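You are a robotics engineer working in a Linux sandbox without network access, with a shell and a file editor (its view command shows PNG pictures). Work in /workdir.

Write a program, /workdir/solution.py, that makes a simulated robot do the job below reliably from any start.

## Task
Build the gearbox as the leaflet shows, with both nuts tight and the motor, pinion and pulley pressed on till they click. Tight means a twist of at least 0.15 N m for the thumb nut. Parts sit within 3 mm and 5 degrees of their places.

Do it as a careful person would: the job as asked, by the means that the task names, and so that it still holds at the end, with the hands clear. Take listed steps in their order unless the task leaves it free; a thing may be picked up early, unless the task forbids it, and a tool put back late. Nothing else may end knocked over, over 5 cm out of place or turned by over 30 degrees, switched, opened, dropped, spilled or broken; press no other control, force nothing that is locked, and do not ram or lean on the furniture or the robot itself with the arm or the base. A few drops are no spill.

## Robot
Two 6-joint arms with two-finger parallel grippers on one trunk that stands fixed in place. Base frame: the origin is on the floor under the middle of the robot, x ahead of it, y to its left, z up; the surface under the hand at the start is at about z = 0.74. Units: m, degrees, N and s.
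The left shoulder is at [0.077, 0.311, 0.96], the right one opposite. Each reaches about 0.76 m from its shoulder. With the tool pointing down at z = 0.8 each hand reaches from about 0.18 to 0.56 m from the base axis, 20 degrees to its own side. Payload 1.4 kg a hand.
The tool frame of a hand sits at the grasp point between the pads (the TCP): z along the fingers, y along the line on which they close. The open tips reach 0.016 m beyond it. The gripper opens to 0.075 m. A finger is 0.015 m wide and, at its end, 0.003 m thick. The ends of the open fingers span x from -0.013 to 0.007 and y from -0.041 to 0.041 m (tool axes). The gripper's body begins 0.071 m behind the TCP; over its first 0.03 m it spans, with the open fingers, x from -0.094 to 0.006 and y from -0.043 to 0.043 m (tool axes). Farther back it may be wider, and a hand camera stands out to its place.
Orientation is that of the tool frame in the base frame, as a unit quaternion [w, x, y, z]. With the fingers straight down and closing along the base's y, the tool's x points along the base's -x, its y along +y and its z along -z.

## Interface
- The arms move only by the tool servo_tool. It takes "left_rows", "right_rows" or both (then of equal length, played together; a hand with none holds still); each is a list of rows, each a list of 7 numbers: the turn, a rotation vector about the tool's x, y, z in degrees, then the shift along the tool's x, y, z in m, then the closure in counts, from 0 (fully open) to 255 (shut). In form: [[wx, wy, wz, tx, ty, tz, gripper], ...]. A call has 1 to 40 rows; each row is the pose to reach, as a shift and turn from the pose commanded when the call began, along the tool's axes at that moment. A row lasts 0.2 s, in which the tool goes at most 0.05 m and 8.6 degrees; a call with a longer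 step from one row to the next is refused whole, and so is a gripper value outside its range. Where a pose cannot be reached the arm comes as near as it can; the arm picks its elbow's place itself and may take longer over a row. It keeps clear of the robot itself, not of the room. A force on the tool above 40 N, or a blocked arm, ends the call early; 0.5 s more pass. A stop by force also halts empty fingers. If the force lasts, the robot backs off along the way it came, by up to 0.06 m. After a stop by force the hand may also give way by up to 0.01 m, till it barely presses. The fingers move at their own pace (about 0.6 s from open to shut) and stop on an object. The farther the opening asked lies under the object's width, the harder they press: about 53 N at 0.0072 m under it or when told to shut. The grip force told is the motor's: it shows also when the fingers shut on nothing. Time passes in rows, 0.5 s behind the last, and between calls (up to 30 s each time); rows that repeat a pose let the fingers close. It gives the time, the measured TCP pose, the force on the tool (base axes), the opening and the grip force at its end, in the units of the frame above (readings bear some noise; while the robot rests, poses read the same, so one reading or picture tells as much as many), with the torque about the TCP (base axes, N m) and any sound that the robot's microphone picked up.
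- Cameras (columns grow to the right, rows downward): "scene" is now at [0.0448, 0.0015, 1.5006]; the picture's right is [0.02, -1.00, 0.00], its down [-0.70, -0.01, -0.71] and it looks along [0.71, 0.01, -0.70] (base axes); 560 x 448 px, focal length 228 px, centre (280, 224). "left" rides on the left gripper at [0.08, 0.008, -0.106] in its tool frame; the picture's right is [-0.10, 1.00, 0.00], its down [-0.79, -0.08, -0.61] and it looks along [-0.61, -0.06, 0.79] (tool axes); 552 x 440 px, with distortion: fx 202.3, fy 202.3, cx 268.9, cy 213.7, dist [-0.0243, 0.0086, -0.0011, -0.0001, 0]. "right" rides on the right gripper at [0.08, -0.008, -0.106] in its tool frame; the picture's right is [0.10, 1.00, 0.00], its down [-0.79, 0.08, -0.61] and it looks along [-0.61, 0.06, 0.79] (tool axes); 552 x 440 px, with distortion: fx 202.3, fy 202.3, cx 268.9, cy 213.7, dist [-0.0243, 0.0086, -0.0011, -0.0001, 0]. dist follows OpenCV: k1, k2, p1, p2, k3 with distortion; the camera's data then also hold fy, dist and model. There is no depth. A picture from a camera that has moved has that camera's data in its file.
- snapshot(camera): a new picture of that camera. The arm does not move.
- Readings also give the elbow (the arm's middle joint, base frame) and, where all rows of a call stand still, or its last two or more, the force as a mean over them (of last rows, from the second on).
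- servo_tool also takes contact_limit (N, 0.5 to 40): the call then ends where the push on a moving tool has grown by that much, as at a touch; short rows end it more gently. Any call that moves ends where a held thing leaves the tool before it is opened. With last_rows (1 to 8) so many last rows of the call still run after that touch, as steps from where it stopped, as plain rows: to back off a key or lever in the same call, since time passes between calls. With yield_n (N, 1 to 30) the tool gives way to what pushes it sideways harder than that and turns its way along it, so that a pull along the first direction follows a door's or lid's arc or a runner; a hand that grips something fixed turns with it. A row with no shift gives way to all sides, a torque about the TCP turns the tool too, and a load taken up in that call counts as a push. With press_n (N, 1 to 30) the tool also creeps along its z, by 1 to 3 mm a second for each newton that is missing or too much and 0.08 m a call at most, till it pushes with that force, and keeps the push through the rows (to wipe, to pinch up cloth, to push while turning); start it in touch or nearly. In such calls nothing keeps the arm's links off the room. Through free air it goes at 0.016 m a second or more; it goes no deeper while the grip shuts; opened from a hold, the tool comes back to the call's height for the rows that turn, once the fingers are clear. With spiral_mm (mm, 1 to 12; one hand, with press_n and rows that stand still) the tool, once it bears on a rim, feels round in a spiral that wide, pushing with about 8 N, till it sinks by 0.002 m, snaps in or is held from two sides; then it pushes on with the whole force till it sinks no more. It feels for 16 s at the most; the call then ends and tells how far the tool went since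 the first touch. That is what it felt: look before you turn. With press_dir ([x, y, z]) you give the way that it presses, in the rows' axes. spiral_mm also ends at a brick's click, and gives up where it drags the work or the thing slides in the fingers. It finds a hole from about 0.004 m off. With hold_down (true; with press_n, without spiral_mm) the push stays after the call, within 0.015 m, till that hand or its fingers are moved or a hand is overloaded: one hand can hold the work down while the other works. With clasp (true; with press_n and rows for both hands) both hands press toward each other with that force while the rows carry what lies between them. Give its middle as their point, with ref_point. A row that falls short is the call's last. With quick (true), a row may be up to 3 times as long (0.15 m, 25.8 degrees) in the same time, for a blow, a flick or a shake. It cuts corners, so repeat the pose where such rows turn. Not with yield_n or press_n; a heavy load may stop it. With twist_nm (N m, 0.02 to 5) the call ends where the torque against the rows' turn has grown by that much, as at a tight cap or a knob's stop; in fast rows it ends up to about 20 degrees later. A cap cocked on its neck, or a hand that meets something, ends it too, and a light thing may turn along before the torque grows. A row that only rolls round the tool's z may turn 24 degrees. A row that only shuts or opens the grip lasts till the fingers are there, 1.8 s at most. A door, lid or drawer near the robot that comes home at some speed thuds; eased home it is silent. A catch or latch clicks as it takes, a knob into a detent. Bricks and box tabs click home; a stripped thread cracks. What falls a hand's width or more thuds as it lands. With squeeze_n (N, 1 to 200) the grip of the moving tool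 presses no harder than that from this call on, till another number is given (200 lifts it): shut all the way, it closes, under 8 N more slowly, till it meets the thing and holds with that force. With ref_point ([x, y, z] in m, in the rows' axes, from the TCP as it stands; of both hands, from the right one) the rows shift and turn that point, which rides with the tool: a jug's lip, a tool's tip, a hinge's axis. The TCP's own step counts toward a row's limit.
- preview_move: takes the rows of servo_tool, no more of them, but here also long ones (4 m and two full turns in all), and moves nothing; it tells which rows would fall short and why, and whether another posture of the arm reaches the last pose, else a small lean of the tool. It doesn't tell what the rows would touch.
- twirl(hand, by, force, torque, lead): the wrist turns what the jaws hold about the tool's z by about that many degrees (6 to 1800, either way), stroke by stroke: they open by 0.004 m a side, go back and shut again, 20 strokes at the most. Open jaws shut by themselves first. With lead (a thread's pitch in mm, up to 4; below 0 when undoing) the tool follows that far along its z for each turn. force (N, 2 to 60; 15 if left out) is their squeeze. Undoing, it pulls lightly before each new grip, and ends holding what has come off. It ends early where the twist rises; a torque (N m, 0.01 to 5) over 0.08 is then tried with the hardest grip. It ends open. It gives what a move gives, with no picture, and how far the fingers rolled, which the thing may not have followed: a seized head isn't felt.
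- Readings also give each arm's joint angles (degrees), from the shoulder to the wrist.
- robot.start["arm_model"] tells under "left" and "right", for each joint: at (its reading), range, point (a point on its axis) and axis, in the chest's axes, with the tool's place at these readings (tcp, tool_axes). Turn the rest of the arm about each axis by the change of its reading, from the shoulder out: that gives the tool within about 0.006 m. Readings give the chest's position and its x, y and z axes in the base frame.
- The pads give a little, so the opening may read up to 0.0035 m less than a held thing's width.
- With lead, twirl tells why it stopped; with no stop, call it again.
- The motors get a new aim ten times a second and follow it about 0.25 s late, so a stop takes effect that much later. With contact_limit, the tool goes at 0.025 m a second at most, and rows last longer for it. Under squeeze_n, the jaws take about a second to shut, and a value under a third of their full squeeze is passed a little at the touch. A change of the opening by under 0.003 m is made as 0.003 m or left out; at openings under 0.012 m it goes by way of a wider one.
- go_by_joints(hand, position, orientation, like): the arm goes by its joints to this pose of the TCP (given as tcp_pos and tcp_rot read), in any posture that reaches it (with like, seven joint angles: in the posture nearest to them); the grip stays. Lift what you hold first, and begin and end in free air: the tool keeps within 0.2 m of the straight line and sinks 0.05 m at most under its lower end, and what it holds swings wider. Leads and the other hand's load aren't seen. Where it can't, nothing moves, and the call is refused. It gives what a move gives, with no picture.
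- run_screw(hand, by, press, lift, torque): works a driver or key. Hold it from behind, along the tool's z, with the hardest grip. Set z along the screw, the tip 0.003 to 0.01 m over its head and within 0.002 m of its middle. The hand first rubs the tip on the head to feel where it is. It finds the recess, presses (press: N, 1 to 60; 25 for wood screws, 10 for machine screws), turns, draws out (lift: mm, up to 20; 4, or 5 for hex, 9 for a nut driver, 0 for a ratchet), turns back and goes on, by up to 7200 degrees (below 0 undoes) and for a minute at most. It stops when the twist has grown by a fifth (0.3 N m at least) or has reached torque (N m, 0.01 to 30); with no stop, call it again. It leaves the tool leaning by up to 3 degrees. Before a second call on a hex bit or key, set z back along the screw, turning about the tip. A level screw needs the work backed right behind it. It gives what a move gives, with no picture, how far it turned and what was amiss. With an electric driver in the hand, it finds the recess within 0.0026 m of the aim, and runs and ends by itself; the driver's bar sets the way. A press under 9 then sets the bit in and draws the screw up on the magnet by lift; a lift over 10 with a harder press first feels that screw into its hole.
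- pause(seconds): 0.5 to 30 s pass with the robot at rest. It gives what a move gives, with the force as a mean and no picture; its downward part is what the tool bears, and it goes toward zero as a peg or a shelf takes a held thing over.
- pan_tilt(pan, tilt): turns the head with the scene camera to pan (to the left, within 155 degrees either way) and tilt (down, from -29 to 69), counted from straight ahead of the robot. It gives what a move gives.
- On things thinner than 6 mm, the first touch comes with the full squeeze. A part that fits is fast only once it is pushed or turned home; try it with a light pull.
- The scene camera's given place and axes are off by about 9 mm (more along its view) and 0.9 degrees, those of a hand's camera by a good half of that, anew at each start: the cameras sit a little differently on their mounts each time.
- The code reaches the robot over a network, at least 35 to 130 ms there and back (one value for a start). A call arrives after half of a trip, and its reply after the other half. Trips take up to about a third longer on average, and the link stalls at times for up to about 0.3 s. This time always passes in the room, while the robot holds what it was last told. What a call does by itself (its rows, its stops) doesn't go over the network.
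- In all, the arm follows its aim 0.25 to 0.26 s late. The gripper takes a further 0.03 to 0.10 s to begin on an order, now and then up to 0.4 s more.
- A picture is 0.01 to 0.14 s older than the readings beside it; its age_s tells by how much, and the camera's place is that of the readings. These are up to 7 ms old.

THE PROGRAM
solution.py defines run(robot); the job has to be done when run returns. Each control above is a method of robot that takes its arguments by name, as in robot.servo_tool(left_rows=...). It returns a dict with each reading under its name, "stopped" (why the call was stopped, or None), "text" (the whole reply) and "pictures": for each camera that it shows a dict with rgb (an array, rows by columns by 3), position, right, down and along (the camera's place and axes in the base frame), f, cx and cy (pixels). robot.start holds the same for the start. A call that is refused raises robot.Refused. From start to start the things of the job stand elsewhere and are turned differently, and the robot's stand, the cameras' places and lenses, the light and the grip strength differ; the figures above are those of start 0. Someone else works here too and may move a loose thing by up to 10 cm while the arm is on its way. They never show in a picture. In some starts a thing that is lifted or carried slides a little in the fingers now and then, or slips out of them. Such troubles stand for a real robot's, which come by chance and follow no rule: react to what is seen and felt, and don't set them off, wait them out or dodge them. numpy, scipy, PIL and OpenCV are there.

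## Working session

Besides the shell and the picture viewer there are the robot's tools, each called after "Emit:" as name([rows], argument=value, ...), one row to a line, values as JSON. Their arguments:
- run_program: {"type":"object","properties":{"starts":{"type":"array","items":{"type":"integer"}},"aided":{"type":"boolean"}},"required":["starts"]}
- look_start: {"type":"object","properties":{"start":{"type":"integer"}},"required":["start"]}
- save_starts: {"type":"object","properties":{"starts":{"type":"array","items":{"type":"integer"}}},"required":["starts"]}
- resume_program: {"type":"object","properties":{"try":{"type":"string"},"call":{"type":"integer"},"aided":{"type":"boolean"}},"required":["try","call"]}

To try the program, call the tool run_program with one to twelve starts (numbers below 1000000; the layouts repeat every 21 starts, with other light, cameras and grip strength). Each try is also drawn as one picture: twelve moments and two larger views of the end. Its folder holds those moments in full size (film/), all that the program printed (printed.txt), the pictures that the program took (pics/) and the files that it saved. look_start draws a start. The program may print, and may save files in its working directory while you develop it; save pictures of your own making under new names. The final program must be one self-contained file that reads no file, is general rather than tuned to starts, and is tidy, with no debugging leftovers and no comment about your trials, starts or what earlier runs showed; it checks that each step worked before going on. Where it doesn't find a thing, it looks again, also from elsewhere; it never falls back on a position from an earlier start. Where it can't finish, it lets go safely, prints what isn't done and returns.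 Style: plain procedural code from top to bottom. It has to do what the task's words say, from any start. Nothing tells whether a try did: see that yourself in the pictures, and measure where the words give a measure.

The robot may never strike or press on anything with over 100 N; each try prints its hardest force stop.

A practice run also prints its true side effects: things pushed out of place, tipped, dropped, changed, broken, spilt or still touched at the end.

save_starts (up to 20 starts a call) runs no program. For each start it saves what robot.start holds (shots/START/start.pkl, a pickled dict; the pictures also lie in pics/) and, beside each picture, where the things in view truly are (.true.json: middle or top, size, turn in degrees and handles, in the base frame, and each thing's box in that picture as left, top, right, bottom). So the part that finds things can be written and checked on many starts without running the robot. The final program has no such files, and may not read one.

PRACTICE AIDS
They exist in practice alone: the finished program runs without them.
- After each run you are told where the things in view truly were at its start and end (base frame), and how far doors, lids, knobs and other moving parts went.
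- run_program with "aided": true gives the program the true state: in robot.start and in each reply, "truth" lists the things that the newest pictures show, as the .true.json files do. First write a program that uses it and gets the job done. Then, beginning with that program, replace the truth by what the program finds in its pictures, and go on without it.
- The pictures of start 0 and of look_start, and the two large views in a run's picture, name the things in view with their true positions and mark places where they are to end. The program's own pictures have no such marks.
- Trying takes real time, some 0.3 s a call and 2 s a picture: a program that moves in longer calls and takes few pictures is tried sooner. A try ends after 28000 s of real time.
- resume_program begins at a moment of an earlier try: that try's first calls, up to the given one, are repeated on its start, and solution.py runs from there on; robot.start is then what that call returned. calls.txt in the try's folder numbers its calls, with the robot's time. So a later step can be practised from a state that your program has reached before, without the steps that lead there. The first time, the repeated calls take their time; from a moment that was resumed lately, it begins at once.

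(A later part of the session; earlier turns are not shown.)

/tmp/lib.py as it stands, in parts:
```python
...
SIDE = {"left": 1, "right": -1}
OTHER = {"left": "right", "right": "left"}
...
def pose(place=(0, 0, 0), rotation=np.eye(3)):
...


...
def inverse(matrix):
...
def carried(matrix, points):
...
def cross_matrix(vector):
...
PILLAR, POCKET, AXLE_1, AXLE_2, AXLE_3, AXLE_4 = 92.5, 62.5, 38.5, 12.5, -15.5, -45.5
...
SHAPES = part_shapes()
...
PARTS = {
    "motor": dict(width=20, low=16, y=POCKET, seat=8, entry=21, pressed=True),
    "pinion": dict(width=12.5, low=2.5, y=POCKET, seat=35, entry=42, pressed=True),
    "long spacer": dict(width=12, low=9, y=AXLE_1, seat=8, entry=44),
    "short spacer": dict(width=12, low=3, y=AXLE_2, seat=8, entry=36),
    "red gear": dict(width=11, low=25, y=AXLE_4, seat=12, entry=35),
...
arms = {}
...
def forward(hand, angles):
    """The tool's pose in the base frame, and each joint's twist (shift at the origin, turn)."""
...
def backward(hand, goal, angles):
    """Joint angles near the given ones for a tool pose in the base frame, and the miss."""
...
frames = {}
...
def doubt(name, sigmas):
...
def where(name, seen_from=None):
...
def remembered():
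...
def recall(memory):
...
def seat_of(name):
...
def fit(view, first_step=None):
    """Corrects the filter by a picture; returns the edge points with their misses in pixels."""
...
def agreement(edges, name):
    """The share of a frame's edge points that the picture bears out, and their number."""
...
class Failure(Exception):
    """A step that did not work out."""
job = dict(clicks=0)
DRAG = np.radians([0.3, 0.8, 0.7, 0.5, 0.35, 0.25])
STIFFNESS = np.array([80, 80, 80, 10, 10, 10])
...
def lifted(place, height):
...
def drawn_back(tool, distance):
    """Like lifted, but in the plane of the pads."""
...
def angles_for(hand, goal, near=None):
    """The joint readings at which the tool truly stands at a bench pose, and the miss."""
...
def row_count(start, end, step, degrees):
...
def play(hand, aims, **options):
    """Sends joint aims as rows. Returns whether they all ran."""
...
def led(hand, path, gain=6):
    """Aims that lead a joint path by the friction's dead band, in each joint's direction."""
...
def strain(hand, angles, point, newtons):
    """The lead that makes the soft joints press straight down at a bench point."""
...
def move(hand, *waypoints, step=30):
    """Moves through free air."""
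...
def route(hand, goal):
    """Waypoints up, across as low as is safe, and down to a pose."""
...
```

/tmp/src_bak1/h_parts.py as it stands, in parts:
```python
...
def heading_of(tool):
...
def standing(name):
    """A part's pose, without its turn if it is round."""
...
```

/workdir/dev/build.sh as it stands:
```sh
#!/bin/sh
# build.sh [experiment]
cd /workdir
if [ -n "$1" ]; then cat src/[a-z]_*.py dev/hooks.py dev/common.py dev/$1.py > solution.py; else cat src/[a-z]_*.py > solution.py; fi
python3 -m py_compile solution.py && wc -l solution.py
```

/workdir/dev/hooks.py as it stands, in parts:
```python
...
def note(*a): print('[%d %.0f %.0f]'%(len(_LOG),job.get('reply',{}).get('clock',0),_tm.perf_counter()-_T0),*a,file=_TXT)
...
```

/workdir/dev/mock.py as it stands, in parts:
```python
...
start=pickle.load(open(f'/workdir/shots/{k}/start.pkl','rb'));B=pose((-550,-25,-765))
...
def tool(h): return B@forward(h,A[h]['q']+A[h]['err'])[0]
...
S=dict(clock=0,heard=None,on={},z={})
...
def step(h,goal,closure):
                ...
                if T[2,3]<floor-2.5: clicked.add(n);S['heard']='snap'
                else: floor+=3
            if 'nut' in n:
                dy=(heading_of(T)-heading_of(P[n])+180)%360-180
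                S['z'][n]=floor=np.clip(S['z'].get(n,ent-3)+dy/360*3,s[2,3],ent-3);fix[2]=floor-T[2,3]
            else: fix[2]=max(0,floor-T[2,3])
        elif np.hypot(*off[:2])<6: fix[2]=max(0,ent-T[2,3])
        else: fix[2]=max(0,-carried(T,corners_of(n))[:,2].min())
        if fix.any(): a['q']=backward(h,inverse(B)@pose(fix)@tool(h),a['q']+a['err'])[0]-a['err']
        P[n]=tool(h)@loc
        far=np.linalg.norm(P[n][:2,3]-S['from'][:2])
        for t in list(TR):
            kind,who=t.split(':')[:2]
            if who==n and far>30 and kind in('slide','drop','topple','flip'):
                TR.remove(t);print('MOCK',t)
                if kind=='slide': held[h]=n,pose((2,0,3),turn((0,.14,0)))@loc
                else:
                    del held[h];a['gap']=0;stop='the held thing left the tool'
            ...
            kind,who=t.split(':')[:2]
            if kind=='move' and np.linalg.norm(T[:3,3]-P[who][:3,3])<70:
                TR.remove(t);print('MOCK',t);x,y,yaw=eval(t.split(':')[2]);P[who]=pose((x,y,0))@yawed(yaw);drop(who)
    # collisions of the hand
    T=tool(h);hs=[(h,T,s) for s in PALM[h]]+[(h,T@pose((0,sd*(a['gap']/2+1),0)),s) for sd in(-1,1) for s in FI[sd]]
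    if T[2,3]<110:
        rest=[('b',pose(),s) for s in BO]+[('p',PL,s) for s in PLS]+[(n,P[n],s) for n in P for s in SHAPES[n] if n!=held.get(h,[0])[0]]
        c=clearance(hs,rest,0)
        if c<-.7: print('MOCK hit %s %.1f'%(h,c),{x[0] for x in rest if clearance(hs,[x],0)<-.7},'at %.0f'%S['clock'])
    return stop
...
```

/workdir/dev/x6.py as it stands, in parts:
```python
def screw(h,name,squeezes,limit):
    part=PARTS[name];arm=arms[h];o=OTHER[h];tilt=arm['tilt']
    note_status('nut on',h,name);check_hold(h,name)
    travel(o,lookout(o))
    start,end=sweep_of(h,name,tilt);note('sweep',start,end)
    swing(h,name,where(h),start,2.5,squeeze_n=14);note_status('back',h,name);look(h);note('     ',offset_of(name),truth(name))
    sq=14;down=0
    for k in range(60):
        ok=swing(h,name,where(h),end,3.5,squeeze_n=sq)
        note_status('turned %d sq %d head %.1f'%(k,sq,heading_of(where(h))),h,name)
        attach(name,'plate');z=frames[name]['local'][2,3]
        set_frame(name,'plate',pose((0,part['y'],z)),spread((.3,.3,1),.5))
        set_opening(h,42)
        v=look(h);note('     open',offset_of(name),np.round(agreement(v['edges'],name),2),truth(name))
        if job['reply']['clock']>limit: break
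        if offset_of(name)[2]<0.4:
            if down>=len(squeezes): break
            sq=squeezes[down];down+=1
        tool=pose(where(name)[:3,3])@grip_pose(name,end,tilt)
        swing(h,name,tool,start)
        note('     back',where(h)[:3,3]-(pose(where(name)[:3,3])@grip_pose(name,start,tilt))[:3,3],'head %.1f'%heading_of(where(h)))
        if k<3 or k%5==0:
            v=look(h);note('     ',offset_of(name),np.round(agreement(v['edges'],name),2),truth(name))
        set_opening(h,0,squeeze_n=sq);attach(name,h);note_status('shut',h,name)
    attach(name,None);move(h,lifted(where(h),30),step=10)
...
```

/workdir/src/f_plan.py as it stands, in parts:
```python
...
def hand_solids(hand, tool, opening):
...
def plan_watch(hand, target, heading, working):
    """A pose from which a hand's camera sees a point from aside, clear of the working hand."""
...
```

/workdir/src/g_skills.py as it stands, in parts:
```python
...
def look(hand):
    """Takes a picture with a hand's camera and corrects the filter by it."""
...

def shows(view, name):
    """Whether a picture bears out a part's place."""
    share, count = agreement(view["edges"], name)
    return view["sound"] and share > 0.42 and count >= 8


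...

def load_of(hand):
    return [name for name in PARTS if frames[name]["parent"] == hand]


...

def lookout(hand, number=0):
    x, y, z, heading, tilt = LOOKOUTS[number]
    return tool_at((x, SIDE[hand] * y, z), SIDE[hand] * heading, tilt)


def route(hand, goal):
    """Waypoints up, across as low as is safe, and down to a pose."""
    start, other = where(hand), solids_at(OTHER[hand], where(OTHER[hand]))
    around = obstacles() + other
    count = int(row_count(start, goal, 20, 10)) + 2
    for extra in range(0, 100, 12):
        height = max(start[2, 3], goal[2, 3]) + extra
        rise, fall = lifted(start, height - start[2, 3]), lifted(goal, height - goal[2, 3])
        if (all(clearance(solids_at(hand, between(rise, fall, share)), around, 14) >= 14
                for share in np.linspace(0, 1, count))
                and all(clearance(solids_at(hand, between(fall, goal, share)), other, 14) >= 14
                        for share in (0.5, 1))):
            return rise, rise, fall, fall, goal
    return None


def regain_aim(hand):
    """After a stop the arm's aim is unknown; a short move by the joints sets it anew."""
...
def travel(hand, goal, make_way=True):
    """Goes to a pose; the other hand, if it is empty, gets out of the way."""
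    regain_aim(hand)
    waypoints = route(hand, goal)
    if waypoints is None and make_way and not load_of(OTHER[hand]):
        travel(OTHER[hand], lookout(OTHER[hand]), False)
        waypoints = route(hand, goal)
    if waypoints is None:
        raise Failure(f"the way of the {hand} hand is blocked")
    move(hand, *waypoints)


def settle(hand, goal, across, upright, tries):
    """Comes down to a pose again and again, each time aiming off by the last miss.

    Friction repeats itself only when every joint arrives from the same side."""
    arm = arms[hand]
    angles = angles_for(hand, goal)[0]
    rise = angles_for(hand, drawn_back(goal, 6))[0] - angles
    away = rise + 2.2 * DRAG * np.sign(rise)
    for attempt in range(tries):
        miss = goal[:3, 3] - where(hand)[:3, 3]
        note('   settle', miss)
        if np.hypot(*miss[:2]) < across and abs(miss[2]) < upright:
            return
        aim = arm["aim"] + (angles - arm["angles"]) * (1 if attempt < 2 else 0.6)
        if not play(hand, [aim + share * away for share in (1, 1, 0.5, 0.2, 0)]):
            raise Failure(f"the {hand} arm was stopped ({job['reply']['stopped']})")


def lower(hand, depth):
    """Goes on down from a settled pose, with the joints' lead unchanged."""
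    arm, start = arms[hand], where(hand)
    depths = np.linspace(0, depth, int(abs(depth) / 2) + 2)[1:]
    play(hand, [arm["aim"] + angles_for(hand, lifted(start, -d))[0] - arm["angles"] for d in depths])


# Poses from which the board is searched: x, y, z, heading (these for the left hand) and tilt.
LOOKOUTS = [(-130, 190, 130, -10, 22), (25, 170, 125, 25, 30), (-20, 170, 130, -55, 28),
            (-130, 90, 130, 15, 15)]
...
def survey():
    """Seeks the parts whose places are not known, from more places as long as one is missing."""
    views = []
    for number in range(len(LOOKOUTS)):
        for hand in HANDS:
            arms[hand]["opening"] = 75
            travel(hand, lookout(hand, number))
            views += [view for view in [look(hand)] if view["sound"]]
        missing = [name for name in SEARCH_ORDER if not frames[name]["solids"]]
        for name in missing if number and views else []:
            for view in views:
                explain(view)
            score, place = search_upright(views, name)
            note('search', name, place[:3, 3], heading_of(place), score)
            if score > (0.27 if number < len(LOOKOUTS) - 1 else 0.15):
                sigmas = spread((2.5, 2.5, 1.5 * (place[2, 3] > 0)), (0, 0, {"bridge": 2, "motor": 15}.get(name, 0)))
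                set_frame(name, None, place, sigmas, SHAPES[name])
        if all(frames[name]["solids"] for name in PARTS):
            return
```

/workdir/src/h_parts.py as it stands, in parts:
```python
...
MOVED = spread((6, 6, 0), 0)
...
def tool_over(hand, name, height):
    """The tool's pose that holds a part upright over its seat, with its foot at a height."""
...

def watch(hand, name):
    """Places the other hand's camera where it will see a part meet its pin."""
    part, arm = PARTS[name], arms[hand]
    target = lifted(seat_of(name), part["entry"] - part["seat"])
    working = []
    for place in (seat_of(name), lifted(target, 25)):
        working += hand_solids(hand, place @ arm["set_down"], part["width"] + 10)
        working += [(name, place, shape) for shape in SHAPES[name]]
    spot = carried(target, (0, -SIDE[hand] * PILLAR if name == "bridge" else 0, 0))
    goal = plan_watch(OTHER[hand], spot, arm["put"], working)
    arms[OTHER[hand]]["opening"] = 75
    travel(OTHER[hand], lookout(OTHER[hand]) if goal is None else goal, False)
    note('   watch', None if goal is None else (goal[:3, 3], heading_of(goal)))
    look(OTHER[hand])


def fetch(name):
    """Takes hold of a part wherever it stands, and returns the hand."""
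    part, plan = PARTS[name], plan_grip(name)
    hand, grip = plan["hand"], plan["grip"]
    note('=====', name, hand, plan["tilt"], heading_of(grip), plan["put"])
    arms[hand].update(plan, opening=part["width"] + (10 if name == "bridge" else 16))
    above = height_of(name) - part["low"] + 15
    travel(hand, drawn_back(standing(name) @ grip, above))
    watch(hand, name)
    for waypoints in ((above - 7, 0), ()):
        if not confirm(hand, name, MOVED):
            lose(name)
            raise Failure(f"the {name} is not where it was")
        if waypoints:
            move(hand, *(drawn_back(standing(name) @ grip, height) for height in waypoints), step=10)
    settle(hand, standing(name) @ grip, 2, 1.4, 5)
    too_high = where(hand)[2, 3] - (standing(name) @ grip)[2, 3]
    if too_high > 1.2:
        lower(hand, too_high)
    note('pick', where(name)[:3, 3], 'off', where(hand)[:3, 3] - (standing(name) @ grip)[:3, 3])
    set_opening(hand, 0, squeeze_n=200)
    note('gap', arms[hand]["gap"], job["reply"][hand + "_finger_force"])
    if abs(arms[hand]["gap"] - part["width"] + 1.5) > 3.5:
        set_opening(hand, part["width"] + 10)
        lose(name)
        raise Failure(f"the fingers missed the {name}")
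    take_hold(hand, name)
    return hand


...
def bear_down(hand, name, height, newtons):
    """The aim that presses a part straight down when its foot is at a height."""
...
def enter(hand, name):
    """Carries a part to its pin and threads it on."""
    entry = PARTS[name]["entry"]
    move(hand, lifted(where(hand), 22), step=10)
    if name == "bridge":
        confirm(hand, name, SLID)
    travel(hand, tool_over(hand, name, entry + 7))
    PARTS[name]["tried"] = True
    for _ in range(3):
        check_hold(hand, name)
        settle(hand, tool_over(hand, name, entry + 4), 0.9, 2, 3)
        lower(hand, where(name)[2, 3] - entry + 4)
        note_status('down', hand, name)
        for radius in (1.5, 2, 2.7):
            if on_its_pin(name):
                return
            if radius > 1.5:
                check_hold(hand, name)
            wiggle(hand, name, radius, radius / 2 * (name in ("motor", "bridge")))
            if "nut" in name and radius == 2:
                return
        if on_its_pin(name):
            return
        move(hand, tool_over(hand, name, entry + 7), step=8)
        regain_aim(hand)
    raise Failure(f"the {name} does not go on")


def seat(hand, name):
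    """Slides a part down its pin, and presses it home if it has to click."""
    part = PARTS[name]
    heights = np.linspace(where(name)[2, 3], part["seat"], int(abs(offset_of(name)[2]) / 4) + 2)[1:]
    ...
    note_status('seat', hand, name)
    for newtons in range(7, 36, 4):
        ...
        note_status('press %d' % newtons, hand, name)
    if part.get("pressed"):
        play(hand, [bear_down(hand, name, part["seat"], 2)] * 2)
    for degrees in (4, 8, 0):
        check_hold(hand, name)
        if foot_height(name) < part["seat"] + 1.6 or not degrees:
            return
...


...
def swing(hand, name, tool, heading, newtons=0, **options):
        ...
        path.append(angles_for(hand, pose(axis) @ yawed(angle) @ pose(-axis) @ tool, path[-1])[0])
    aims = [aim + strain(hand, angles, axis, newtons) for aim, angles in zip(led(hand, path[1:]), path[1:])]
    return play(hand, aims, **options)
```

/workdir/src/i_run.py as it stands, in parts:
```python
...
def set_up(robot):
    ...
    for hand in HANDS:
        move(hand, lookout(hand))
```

```bash
cd /workdir; python3 - <<'E'
p='src/g_skills.py';s=open(p).read()
a=s.index('def settle(');b=s.index('def lower(')
s=s[:a]+'''def settle(hand, goal, above, across, upright, tries):
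    """Comes down to a pose again and again, each time aiming off by the last miss.

    Friction repeats itself only when every joint arrives from the same side."""
    arm = arms[hand]
    angles = angles_for(hand, goal)[0]
    rise = angles_for(hand, above)[0] - angles
    away = rise + 2.2 * DRAG * np.sign(rise)
    edge = np.where(rise > 0, *arm["drag"])
    lead = arm["aim"] - arm["angles"]
    aim = angles + np.where(np.abs(lead - edge) < 0.6 * DRAG, lead, edge)
    for attempt in range(tries):
        miss = goal[:3, 3] - where(hand)[:3, 3]
        note('   settle', miss)
        if np.hypot(*miss[:2]) < across and abs(miss[2]) < upright:
            return
        if not play(hand, [aim + share * away for share in (1, 1, 0.5, 0.2, 0)]):
            raise Failure(f"the {hand} arm was stopped ({job['reply']['stopped']})")
        aim = aim + (angles - arm["angles"]) * (1 if attempt < 1 else 0.7)


'''+s[b:]
s=s.replace("height = max(start[2, 3], goal[2, 3]) + extra","height = max(start[2, 3], goal[2, 3] + 8) + extra")
open(p,'w').write(s)
p='src/h_parts.py';s=open(p).read()
s=s.replace("    settle(hand, standing(name) @ grip, 2, 1.4, 5)\n    too_high = where(hand)[2, 3] - (standing(name) @ grip)[2, 3]","    goal = standing(name) @ grip\n    settle(hand, goal, drawn_back(goal, 6), 2, 1.4, 5)\n    too_high = where(hand)[2, 3] - goal[2, 3]")
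s=s.replace("        settle(hand, tool_over(hand, name, entry + 4), 0.9, 2, 3)","        settle(hand, tool_over(hand, name, entry + 4), tool_over(hand, name, entry + 10), 0.9, 2, 3)")
s=s.replace("""    travel(hand, tool_over(hand, name, entry + 7))
    PARTS[name]["tried"] = True
    for _ in range(3):
""","""    for _ in range(3):
        travel(hand, tool_over(hand, name, entry + 7))
        PARTS[name]["tried"] = True
""").replace("""        move(hand, tool_over(hand, name, entry + 7), step=8)
        regain_aim(hand)
""","")
open(p,'w').write(s)
p='dev/mock.py';s=open(p).read()
s=s.replace("""        if fix.any(): a['q']=backward(h,inverse(B)@pose(fix)@tool(h),a['q']+a['err'])[0]-a['err']
""","""        for it in range(3 if fix.any() else 0):
            tw=forward(h,a['q']+a['err'])[1];now=(tool(h)@loc)[:3,3]
            if not it: tgt=now+fix
            J=(tw[:3]-cross_matrix(now+(550,25,765))@tw[3:])[fix!=0];W=np.diag(1/STIFFNESS)
            a['q']=a['q']+W@J.T@np.linalg.solve(J@W@J.T,(tgt-now)[fix!=0])
""")
s=s.replace("""        if c<-.7: print(""","""        if c<-.7 and S['clock']>S.get('hit',0)+5: S['hit']=S['clock'];print(""")
open(p,'w').write(s)
E
dev/build.sh x6; cd dev;export OMP_NUM_THREADS=1; (timeout 560 python3 mock.py 1 > /tmp/m1.txt 2>&1 &  timeout 560 python3 mock.py 4 > /tmp/m4.txt 2>&1; wait); cat /tmp/m1.txt /tmp/m4.txt; cut -c1-200 /tmp/mock1/dev.txt | tail -n +36 | head -60; grep -E "=====|LEFT|FAIL|unseen|watch|refit" /tmp/mock4/dev.txt | cut -c1-170
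```

```text
1576 solution.py
MOCK hit left -2.4 {'bridge'} at 88
clock 94 real 55
blue gear [-80. 258. -11.]; white gear [  2. 204. -27.]; yellow gear [ 84. 230. -19.]; motor [-90. 100.  -8.]; pinion [-30. 100. -27.]; long spacer [ 30. 124.  -8.]; short spacer [ 90. 150.  -8.]; bridge [0. 0. 0.]; first nut [-90. -80. -53.]; second nut [-30. -80. -53.]; first sleeve [0. 0. 0.]; second sleeve [0. 0. 0.]; red gear [ -80. -202.  -12.]; pulley [  15. -202.  -54.]; MOCK hit left -4.0 {'p'} at 101
MOCK hit left -1.7 {'pinion'} at 108
clock 211 real 104
blue gear [0. 0. 0.]; white gear [0. 0. 0.]; yellow gear [0. 0. 0.]; motor [0. 0. 0.]; pinion [0. 0. 0.]; long spacer [0. 0. 0.]; short spacer [0. 0. 0.]; bridge [105.   0. -38.]; first nut [-90. -80. -53.]; second nut [-30. -80. -53.]; first sleeve [ 30. -80.  -8.]; second sleeve [ 90. -80.  -8.]; red gear [0. 0. 0.]; pulley [0. 0. 0.]; [51 62 33]    settle [ 0. -0. -0.]
[52 63 33]    down [-0.17 -0.03 51.89] F [0, 0, 0] M [0, 0, 0] lead [ 0.3   0.8   0.69 -0.53  0.35  0.25] gap 12.6 0
[53 66 33]    seat [-0.14 -0.05 -0.05] F [0, 0, 0] M [0, 0, 0] lead [0.   1.03 1.01 1.96 0.1  0.01] gap 12.6 0
[55 66 35]    held [True, True] [ 0.04  0.01 -0.16] tilt [-0.12 -0.09] yaw 30.0 in hand [21.69  0.02 35.07] 41.9 err [-0.04 -0.04 -0.16] tilt 0 yaw 10
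[59 69 36] LEFT second sleeve [True, True] [ 0.08  0.04 -0.18] [-0.23 -0.08] clicks 0 err [-0.03 -0.02 -0.18] tilt 0 yaw 10
[59 69 36] ===== bridge left 45 -89.99999999999999 -90
[61 76 36]    watch (array([  43. , -178.4,   78. ]), np.float64(15.000000000000002))
[65 78 39]    settle [-0.   -0.03 -0.04]
[65 78 39] pick [100.04   2.46  10.03] off [0.   0.03 0.04]
[66 79 39] gap 20.886030093215695 0
[71 83 41]    held [True, True] [-0.12  0.1  23.  ] tilt [0.06 0.02] yaw -0.0 in hand [ 3.61 -0.83 15.2 ] 45.0 err [ 0.07 -0.19 -0.11] tilt 0 yaw 0
[71 83 41]    settle [ 0.1  -0.11 -3.  ]
[72 85 41]    settle [ 0. -0. -0.]
[73 86 41]    down [ 0.09 -0.16 12.18] F [0, 0, 0] M [0, 0, 0] lead [-0.3   0.8   0.7  -0.46 -0.32 -0.24] gap 20.9 0
[74 88 41]    seat [ 0.1  -0.17 -0.12] F [0, 0, 0] M [0, 0, 0] lead [-0.1   1.07  1.02  1.87  0.66  0.45] gap 20.9 0
[76 88 43]    held [True, True] [ 0.04 -0.17 -0.04] tilt [ 0.01 -0.32] yaw -0.1 in hand [ 3.62 -0.83 15.21] 45.0 err [ 0.03 -0.2  -0.04] tilt 0 yaw 0
[80 90 44] LEFT bridge [True, True] [-0.01 -0.11 -0.01] [0.44 0.02] clicks 0 err [ 0.   -0.14 -0.01] tilt 0 yaw 0
[80 90 48] ===== first nut left 48 -39.99999999999999 -40
[81 93 48] FAILURE the way of the left hand is blocked
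[83 93 50] [{'name': 'thumb nut', 'centre': [0.455, -0.145, 0.772], 'tilt': 0, 'yaw': 0}, {'name': 'thumb nut', 'centre': [0.515, -0.145, 0.772], 'tilt': 0, 'yaw': 0}]
[83 93 53] ===== first nut left 48 -39.99999999999999 -40
[84 94 54] FAILURE the way of the left hand is blocked
[86 94 55] [{'name': 'thumb nut', 'centre': [0.455, -0.145, 0.772], 'tilt': 0, 'yaw': 0}, {'name': 'thumb nut', 'centre': [0.515, -0.145, 0.772], 'tilt': 0, 'yaw': 0}]
[86 94 55] Traceback (most recent call last):
  File "/workdir/solution.py", line 1569, in run
    do('first nut' if k%2 else 'second nut',[(14,14),(14,14,25,25),(14,14,25,53,53)][k%3],480)
    ~~^^^^^^^^^^^^^^^^^^^^^^^^^^^^^^^^^^^^^^^^^^^^^^^^^^^^^^^^^^^^^^^^^^^^^^^^^^^^^^^^^^^^^^^^
  File "/workdir/solution.py", line 1562, in do
    raise Failure('gave up')
x.Failure: gave up

[86 94 55] {'go_by_joints': 0.00257159000102547, 'pan_tilt': 0.00047509999967587646, 'snapshot': 15.116503985002055, 'servo_tool': 0.719073919010043}
[19 24 18] ===== motor left 26 -20.0 -5.0
[21 29 18]    watch (array([-17.45, -82.07,  66.92]), np.float64(28.000000000000004))
[40 44 25] LEFT motor [True, True] [-0.06 -0.19  0.02] [-0.17  0.08] clicks 1 err [-0.16 -0.2   0.02] tilt 0 yaw 13
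[40 44 27] ===== pinion left 31 -20.0 -20
[42 49 28]    watch (array([ -34.86, -106.57,   58.03]), np.float64(5.0))
[61 63 35] LEFT pinion [True, True] [ 0.07 -0.   -0.12] [ 0.56 -0.31] clicks 1 err [ 0.07 -0.06 -0.12] tilt 0 yaw 0
[61 63 38] ===== long spacer left 26 -20.0 -80
[63 68 38]    watch (array([-138.09,  -71.17,   60.1 ]), np.float64(-35.0))
[76 81 43]    refit left long spacer (np.float64(1.0), np.int64(2)) [ 0.54 -0.    0.33]
[76 81 44]    refit left long spacer (np.float64(1.0), np.int64(2)) [0.67 0.   0.46]
[81 84 46] LEFT long spacer [True, True] [0.13 0.06 0.  ] [-0.08  0.37] clicks 0 err [0.08 0.09 0.  ] tilt 0 yaw -60
[81 84 49] ===== short spacer left 42 -19.999999999999996 -20
[83 89 49]    watch (array([ -57.06, -115.84,   52.18]), np.float64(-15.000000000000002))
[101 104 56] LEFT short spacer [True, True] [ 0.15  0.11 -0.04] [ 0.46 -0.16] clicks 0 err [ 0.16  0.06 -0.04] tilt 0 yaw 0
[101 104 58] ===== red gear right 36 80.0 30
[103 110 59]    watch (array([-66.29,  92.22,  47.89]), np.float64(-8.0))
[121 126 66] LEFT red gear [True, True] [ 0.08 -0.05  0.05] [-0.27 -0.14] clicks 0 err [-0.07 -0.16  0.05] tilt 0 yaw -50
[121 126 68] ===== blue gear left 42 -80.0 -70
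[123 134 68]    watch (array([-137.98, -125.  ,   44.28]), np.float64(-35.0))
[141 148 76] LEFT blue gear [True, True] [0.02 0.14 0.01] [-0.09 -0.18] clicks 0 err [-0.01  0.08  0.01] tilt 0 yaw 10
[141 148 78] ===== yellow gear left 42 -19.999999999999996 -70
[143 154 79]    watch (array([ -78.93, -104.7 ,   52.26]), np.float64(-25.0))
[160 168 85]       unseen left [('first sleeve', 0.21, 14.0)]
[161 168 86] LEFT yellow gear [True, True] [ 0.    0.02 -0.01] [ 0.1  -0.24] clicks 0 err [-0.02 -0.04 -0.01] tilt 0 yaw -50
[161 168 88] ===== white gear left 36 -19.999999999999996 -70
[163 173 89]    watch (array([-137.97,  -71.  ,   60.25]), np.float64(-35.0))
[181 188 95] LEFT white gear [True, True] [ 0.13 -0.03 -0.04] [ 0.07 -0.15] clicks 0 err [ 0.11 -0.08 -0.04] tilt 0 yaw -50
[181 188 97] ===== pulley right 36 29.999999999999996 30
[183 196 98]    watch (array([-57.07,  89.48,  74.92]), np.float64(15.000000000000002))
[202 211 104] LEFT pulley [True, True] [-0.09 -0.02  0.09] [-0.1   0.05] clicks 1 err [-0.12 -0.05  0.09] tilt 0 yaw 0
```

```bash
cd /workdir; python3 - <<'E'
p='src/g_skills.py';s=open(p).read()
a=s.index('def shows(');b=s.index('def load_of(')
s=s[:a]+'''def verdict(view, name):
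    """1 if a picture bears out a part's place, -1 if it speaks against it, else 0."""
    share, count = agreement(view["edges"], name)
    return 0 if count < 10 or not view["sound"] else 1 if share > 0.42 else -1


def confirm(hand, name, sigmas):
    """Looks whether a part is where it is thought to be, or off by about the sigmas."""
    view = look(hand)
    if verdict(view, name) >= 0:
        return verdict(view, name)
    memory = remembered()
    for share in (0.4, 1):
        doubt(name, share * sigmas)
        view["edges"] = fit(view)
        note('   refit', hand, name, np.round(agreement(view["edges"], name), 2), frames[name]["local"][:3, 3] - memory[0][name]["local"][:3, 3])
        if verdict(view, name) > 0:
            return 1
        recall(memory)
    return -1


'''+s[b:]
s=s.replace('''def lookout(hand, number=0):
    x, y, z, heading, tilt = LOOKOUTS[number]
    return''','''def on_side(hand, x, y, z, heading, tilt):
    """A tool pose that is given for the left hand and mirrored for the right."""
    return''')
s=s.replace('''        travel(OTHER[hand], lookout(OTHER[hand]), False)
        waypoints''','''        park(OTHER[hand])
        waypoints''')
s=s.replace('''def settle(''','''def park(hand):
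    travel(hand, on_side(hand, -170, 330, 140, -25, 25), False)


def settle(''')
s=s.replace("travel(hand, lookout(hand, number))","travel(hand, on_side(hand, *LOOKOUTS[number]))")
s=s.replace("x, y, z, heading (these for the left hand) and tilt.","x, y, z, heading and tilt.")
open(p,'w').write(s)
p='src/i_run.py';s=open(p).read()
s=s.replace("lookout(hand)","on_side(hand, *LOOKOUTS[0])")
open(p,'w').write(s)
p='src/h_parts.py';s=open(p).read()
s=s.replace('''    travel(OTHER[hand], lookout(OTHER[hand]) if goal is None else goal, False)
''','''    if goal is None:
        park(OTHER[hand])
    else:
        travel(OTHER[hand], goal, False)
''')
s=s.replace("        if not confirm(hand, name, MOVED):","        if confirm(hand, name, MOVED) < (1 if waypoints else 0):")
s=s.replace('''    if part.get("pressed"):
        play(hand, [bear_down(hand, name, part["seat"], 2)] * 2)
    for degrees in (4, 8, 0):
''','''    for degrees in (4, 8, 0):
        play(hand, [bear_down(hand, name, part["seat"], 0.8)] * 2)
''')
s=s.replace('''    aims = [aim + strain(hand, angles, axis, newtons) for aim, angles in zip(led(hand, path[1:]), path[1:])]
''','''    forces = newtons * np.minimum(np.arange(len(path) - 1)[::-1] / 3, 1)
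    aims = [aim + strain(hand, angles, axis, force)
            for aim, angles, force in zip(led(hand, path[1:]), path[1:], forces)]
''')
open(p,'w').write(s)
p='dev/x6.py';s=open(p).read()
s=s.replace("travel(o,lookout(o))","park(o)")
open(p,'w').write(s)
E
dev/build.sh x6; cd dev;export OMP_NUM_THREADS=1; (timeout 560 python3 mock.py 1 > /tmp/m1.txt 2>&1 &  timeout 560 python3 mock.py 9 > /tmp/m4.txt 2>&1; wait); cat /tmp/m1.txt /tmp/m4.txt; cut -c1-200 /tmp/mock1/dev.txt | tail -n +53 | head -50; grep -E "=====|LEFT|FAIL|unseen|watch|refit|Error" /tmp/mock9/dev.txt | cut -c1-170
```

```text
1584 solution.py
clock 101 real 52
blue gear [-80. 258. -11.]; white gear [  2. 204. -27.]; yellow gear [ 84. 230. -19.]; motor [-90. 100.  -8.]; pinion [-30. 100. -27.]; long spacer [ 30. 124.  -8.]; short spacer [ 90. 150.  -8.]; bridge [0. 0. 0.]; first nut [-90. -80. -53.]; second nut [-30. -80. -53.]; first sleeve [0. 0. 0.]; second sleeve [0. 0. 0.]; red gear [ -80. -202.  -12.]; pulley [  15. -202.  -54.]; clock 178 real 56
blue gear [-80. 258. -11.]; white gear [  2. 204. -27.]; yellow gear [ 84. 230. -19.]; motor [-90. 100.  -8.]; pinion [-30. 100. -27.]; long spacer [ 30. 124.  -8.]; short spacer [ 90. 150.  -8.]; bridge [105.   0. -38.]; first nut [0. 0. 0.]; second nut [-30. -80. -53.]; first sleeve [ 30. -80.  -8.]; second sleeve [ 90. -80.  -8.]; red gear [0. 0. 0.]; pulley [0. 0. 0.]; [83 93 45] ===== first nut left 48 -39.99999999999999 -40
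[85 100 46] FAILURE the way of the right hand is blocked
[87 100 47] [{'name': 'thumb nut', 'centre': [0.455, -0.145, 0.772], 'tilt': 0, 'yaw': 0}, {'name': 'thumb nut', 'centre': [0.515, -0.145, 0.772], 'tilt': 0, 'yaw': 0}]
[87 100 51] ===== first nut left 48 -39.99999999999999 -40
[88 101 51] FAILURE the way of the right hand is blocked
[90 101 52] [{'name': 'thumb nut', 'centre': [0.455, -0.145, 0.772], 'tilt': 0, 'yaw': 0}, {'name': 'thumb nut', 'centre': [0.515, -0.145, 0.772], 'tilt': 0, 'yaw': 0}]
[90 101 52] Traceback (most recent call last):
  File "/workdir/solution.py", line 1577, in run
    do('first nut' if k%2 else 'second nut',[(14,14),(14,14,25,25),(14,14,25,53,53)][k%3],480)
    ~~^^^^^^^^^^^^^^^^^^^^^^^^^^^^^^^^^^^^^^^^^^^^^^^^^^^^^^^^^^^^^^^^^^^^^^^^^^^^^^^^^^^^^^^^
  File "/workdir/solution.py", line 1570, in do
    raise Failure('gave up')
x.Failure: gave up

[90 101 52] {'go_by_joints': 0.0023030699994706083, 'pan_tilt': 0.0004979299992555752, 'snapshot': 14.330842655004744, 'servo_tool': 0.7465724360026798}
[19 24 17] ===== red gear right 36 80.0 30
[21 30 18]    watch (array([-62.87,  87.  ,  49.35]), np.float64(15.000000000000002))
[40 47 24] LEFT red gear [1, 1] [-0.06 -0.07  0.15] [-0.07  0.13] clicks 0 err [-0.07 -0.06  0.15] tilt 0 yaw -50
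[40 47 27] ===== pulley right 36 29.999999999999996 30
[42 51 27]    watch (array([-62.65,  86.58,  76.43]), np.float64(15.000000000000002))
[61 66 34] LEFT pulley [1, 1] [-0.04  0.02  0.12] [-0.21  0.21] clicks 1 err [-0.02 -0.03  0.12] tilt 0 yaw 0
[61 66 37] ===== second nut right 31 79.99999999999999 30
[63 71 38]    watch (array([-69.88,  73.2 ,  78.45]), np.float64(5.0))
```

```bash
cd /workdir; python3 - <<'E'
p='src/h_parts.py';s=open(p).read()
a=s.index('def watch(');b=s.index('def fetch(')
s=s[:a]+'''def watching_pose(hand, name):
    """A pose from which the other hand's camera will see a part meet its pin."""
    part, arm = PARTS[name], arms[hand]
    target = lifted(seat_of(name), part["entry"] - part["seat"])
    working = []
    for place in (seat_of(name), lifted(target, 25)):
        working += hand_solids(hand, place @ arm["set_down"], part["width"] + 10)
        working += [(name, place, shape) for shape in SHAPES[name]]
    spot = carried(target, (0, -SIDE[hand] * PILLAR if name == "bridge" else 0, 0))
    return plan_watch(OTHER[hand], spot, arm["put"], working)


def go_and_watch(hand):
    """Sends a hand to its watching pose, if it is not there and the way is free."""
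    goal = arms[hand]["watch"]
    arms[hand]["opening"] = 75
    note('   watch', None if goal is None else (goal[:3, 3], heading_of(goal)))
    if goal is not None and row_count(where(hand), goal, 25, 10) > 1 and route(hand, goal):
        travel(hand, goal, False)
        look(hand)


'''+s[b:]
s=s.replace('''    watch(hand, name)
''','''    arms[OTHER[hand]]["watch"] = watching_pose(hand, name)
    go_and_watch(OTHER[hand])
''')
s=s.replace('''        PARTS[name]["tried"] = True
''','''        PARTS[name]["tried"] = True
        go_and_watch(OTHER[hand])
''')
open(p,'w').write(s)
E
dev/build.sh x6; cd dev;export OMP_NUM_THREADS=1; (timeout 560 python3 mock.py 1 > /tmp/m1.txt 2>&1 &  timeout 560 python3 mock.py 2 > /tmp/m4.txt 2>&1; wait); cat /tmp/m1.txt /tmp/m4.txt; cut -c1-200 /tmp/mock1/dev.txt | tail -n +56 | head -36; grep -E "=====|LEFT|FAIL|unseen|watch|refit|Error" /tmp/mock2/dev.txt | cut -c1-170
```

```text
1589 solution.py
clock 236 real 68
blue gear [-80. 258. -11.]; white gear [  2. 204. -27.]; yellow gear [ 84. 230. -19.]; motor [-90. 100.  -8.]; pinion [-30. 100. -27.]; long spacer [ 30. 124.  -8.]; short spacer [ 90. 150.  -8.]; bridge [0. 0. 0.]; first nut [-90. -80. -53.]; second nut [0. 0. 0.]; first sleeve [0. 0. 0.]; second sleeve [0. 0. 0.]; red gear [ -80. -202.  -12.]; pulley [  15. -202.  -54.]; clock 239 real 69
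blue gear [-80. 258. -11.]; white gear [  2. 204. -27.]; yellow gear [ 84. 230. -19.]; motor [-90. 100.  -8.]; pinion [-30. 100. -27.]; long spacer [ 30. 124.  -8.]; short spacer [ 90. 150.  -8.]; bridge [0. 0. 0.]; first nut [0. 0. 0.]; second nut [-30. -80. -53.]; first sleeve [0. 0. 0.]; second sleeve [0. 0. 0.]; red gear [ -80. -202.  -12.]; pulley [  15. -202.  -54.]; [83 93 46] ===== first nut left 48 -39.99999999999999 -40
[85 100 47]    watch (array([-59.53, -35.54,  77.96]), np.float64(-15.000000000000002))
[88 102 48]    settle [-0.06 -0.11 -0.02]
[88 102 48] pick [ -35.02 -170.      0.  ] off [0.06 0.11 0.02]
[89 102 48] gap 22.223947260251848 0
[91 108 48]    watch (array([-59.53, -35.54,  77.96]), np.float64(-15.000000000000002))
[95 111 51]    held [1, 1] [ 0.2  -0.2  18.13] tilt [-0.4   0.17] yaw -40.0 in hand [ 9.36  0.02 20.73] 47.6 err [ 0.08 -0.06 -0.08] tilt 0 yaw 0
[95 111 51]    settle [-0.05  0.14 -3.07]
[96 113 51]    settle [ 0. -0.  0.]
[97 114 51]    down [ 0.15 -0.06  7.9 ] F [0, 0, 0] M [0, 0, 0] lead [-0.29  0.9   0.72 -0.55 -0.3  -0.24] gap 22.2 0
[97 114 51]    nut on [ 0.15 -0.06  7.9 ] F [0, 0, 0] M [0, 0, 0] lead [-0.29  0.9   0.72 -0.55 -0.3  -0.24] gap 22.2 0
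[99 114 52]    held [1, 1] [0.13 0.02 7.92] tilt [-0.25  0.16] yaw -40.0 in hand [ 9.38  0.04 20.7 ] 47.4 err [ 0.05  0.02 -0.08] tilt 0 yaw 0
[100 118 52] sweep 55 -90
[101 121 52]    back [-0.18 -0.04  8.01] F [0, 0, 0] M [0, 0, 0] lead [ 0.27  0.83 -0.7   0.46  0.37  0.26] gap 22.2 0
[102 121 53]       [0.02 0.15 7.92] err [-0.02  0.04 -0.08] tilt 0 yaw 95
[103 126 53]    turned 0 sq 14 head -90.0 [0.1  0.07 6.64] F [0, 0, 0] M [0, 0, 0] lead [-0.31  0.69 -0.75  0.64 -0.52 -0.21] gap 22.2 0
[105 127 54]      open [0.05 0.08 6.69] [ 0.93 72.  ] err [ 0.04  0.09 -0.08] tilt 0 yaw -50
[106 131 54]      back [-0.16 -0.   -0.02] head 55.0
[107 131 55]       [0.06 0.02 6.68] [ 0.97 75.  ] err [ 0.03  0.01 -0.1 ] tilt 0 yaw -50
[108 132 55]    shut [0.06 0.02 6.68] F [0, 0, 0] M [0, 0, 0] lead [ 0.3   0.8  -0.71  0.52  0.35  0.25] gap 22.0 0
[109 136 55]    turned 1 sq 14 head -90.0 [0.   0.2  5.41] F [0, 0, 0] M [0, 0, 0] lead [-0.3   0.7  -0.75  0.63 -0.53 -0.21] gap 22.0 0
[111 137 56]      open [0.01 0.06 5.51] [ 0.91 74.  ] err [-0.01  0.05 -0.04] tilt 0 yaw 165
[112 142 56]      back [-0.03 -0.01 -0.03] head 55.0
[113 142 57]       [0.   0.   5.49] [ 0.99 75.  ] err [-0.02 -0.03 -0.06] tilt 0 yaw 165
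[114 143 57]    shut [0.   0.   5.49] F [0, 0, 0] M [0, 0, 0] lead [ 0.3   0.8  -0.71  0.51  0.35  0.25] gap 22.2 0
[115 147 57]    turned 2 sq 14 head -90.0 [0.06 0.17 4.19] F [0, 0, 0] M [0, 0, 0] lead [-0.32  0.69 -0.75  0.64 -0.51 -0.21] gap 22.2 0
[117 148 58]      open [0.03 0.04 4.35] [ 0.89 74.  ] err [0.01 0.03 0.02] tilt 0 yaw 20
[118 153 58]      back [-0.1   0.09 -0.05] head 55.0
[119 153 59]       [ 0.02 -0.    4.32] [ 0.95 75.  ] err [-0.01 -0.04 -0.01] tilt 0 yaw 20
[120 153 59]    shut [ 0.02 -0.    4.32] F [0, 0, 0] M [0, 0, 0] lead [ 0.3   0.8  -0.71  0.53  0.35  0.24] gap 22.2 0
[121 158 59]    turned 3 sq 14 head -90.0 [0.02 0.21 3.01] F [0, 0, 0] M [0, 0, 0] lead [-0.31  0.69 -0.75  0.62 -0.52 -0.21] gap 22.2 0
[123 159 60]      open [0.09 0.08 3.05] [ 0.9 73. ] err [ 0.07  0.08 -0.08] tilt 0 yaw -125
[124 163 60]      back [-0.22  0.15  0.05] head 55.0
[125 164 60]    shut [0.09 0.08 3.05] F [0, 0, 0] M [0, 0, 0] lead [ 0.3   0.8  -0.7   0.56  0.35  0.24] gap 22.0 0
[126 169 60]    turned 4 sq 14 head -90.0 [ 0.05 -0.1   1.7 ] F [0, 0, 0] M [0, 0, 0] lead [-0.33  0.68 -0.75  0.64 -0.46 -0.21] gap 22.0 0
[128 170 61]      open [0.02 0.07 1.86] [ 0.92 74.  ] err [ 0.01  0.08 -0.05] tilt 0 yaw 90
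[19 24 18] ===== first sleeve right 48 20.000000000000004 30
[20 27 18]    watch (array([-36.29, 234.47,  77.36]), np.float64(5.0))
[28 38 21]    watch (array([-36.29, 234.47,  77.36]), np.float64(5.0))
[40 48 26] LEFT first sleeve [1, 1] [-0.03  0.11 -0.02] [ 0.02 -0.36] clicks 0 err [-0.04 -0.02 -0.03] tilt 0 yaw 10
[40 48 28] ===== second sleeve right 42 19.999999999999996 30
[41 52 29]    watch (array([-36.26,  49.7 , 107.3 ]), np.float64(5.0))
[49 61 31]    watch (array([-36.26,  49.7 , 107.3 ]), np.float64(5.0))
[61 71 35] LEFT second sleeve [1, 1] [-0.02  0.01 -0.17] [ 0.12 -0.14] clicks 0 err [ 0.   -0.05 -0.17] tilt 0 yaw 10
[61 71 36] ===== bridge left 45 -89.99999999999999 -90
[62 76 36]    watch (array([ -43.43, -184.17,  109.53]), np.float64(-35.0))
[71 86 39]    watch (array([ -43.43, -184.17,  109.53]), np.float64(-35.0))
[83 94 43] LEFT bridge [1, 1] [-0.02  0.02 -0.13] [0.37 0.06] clicks 0 err [-0.01 -0.   -0.13] tilt 0 yaw 0
[83 94 46] ===== second nut right 31 79.99999999999999 20
[84 100 46]    watch (array([-36.26,  49.65, 107.25]), np.float64(5.0))
[92 112 49]    watch (array([-36.26,  49.65, 107.25]), np.float64(5.0))
```

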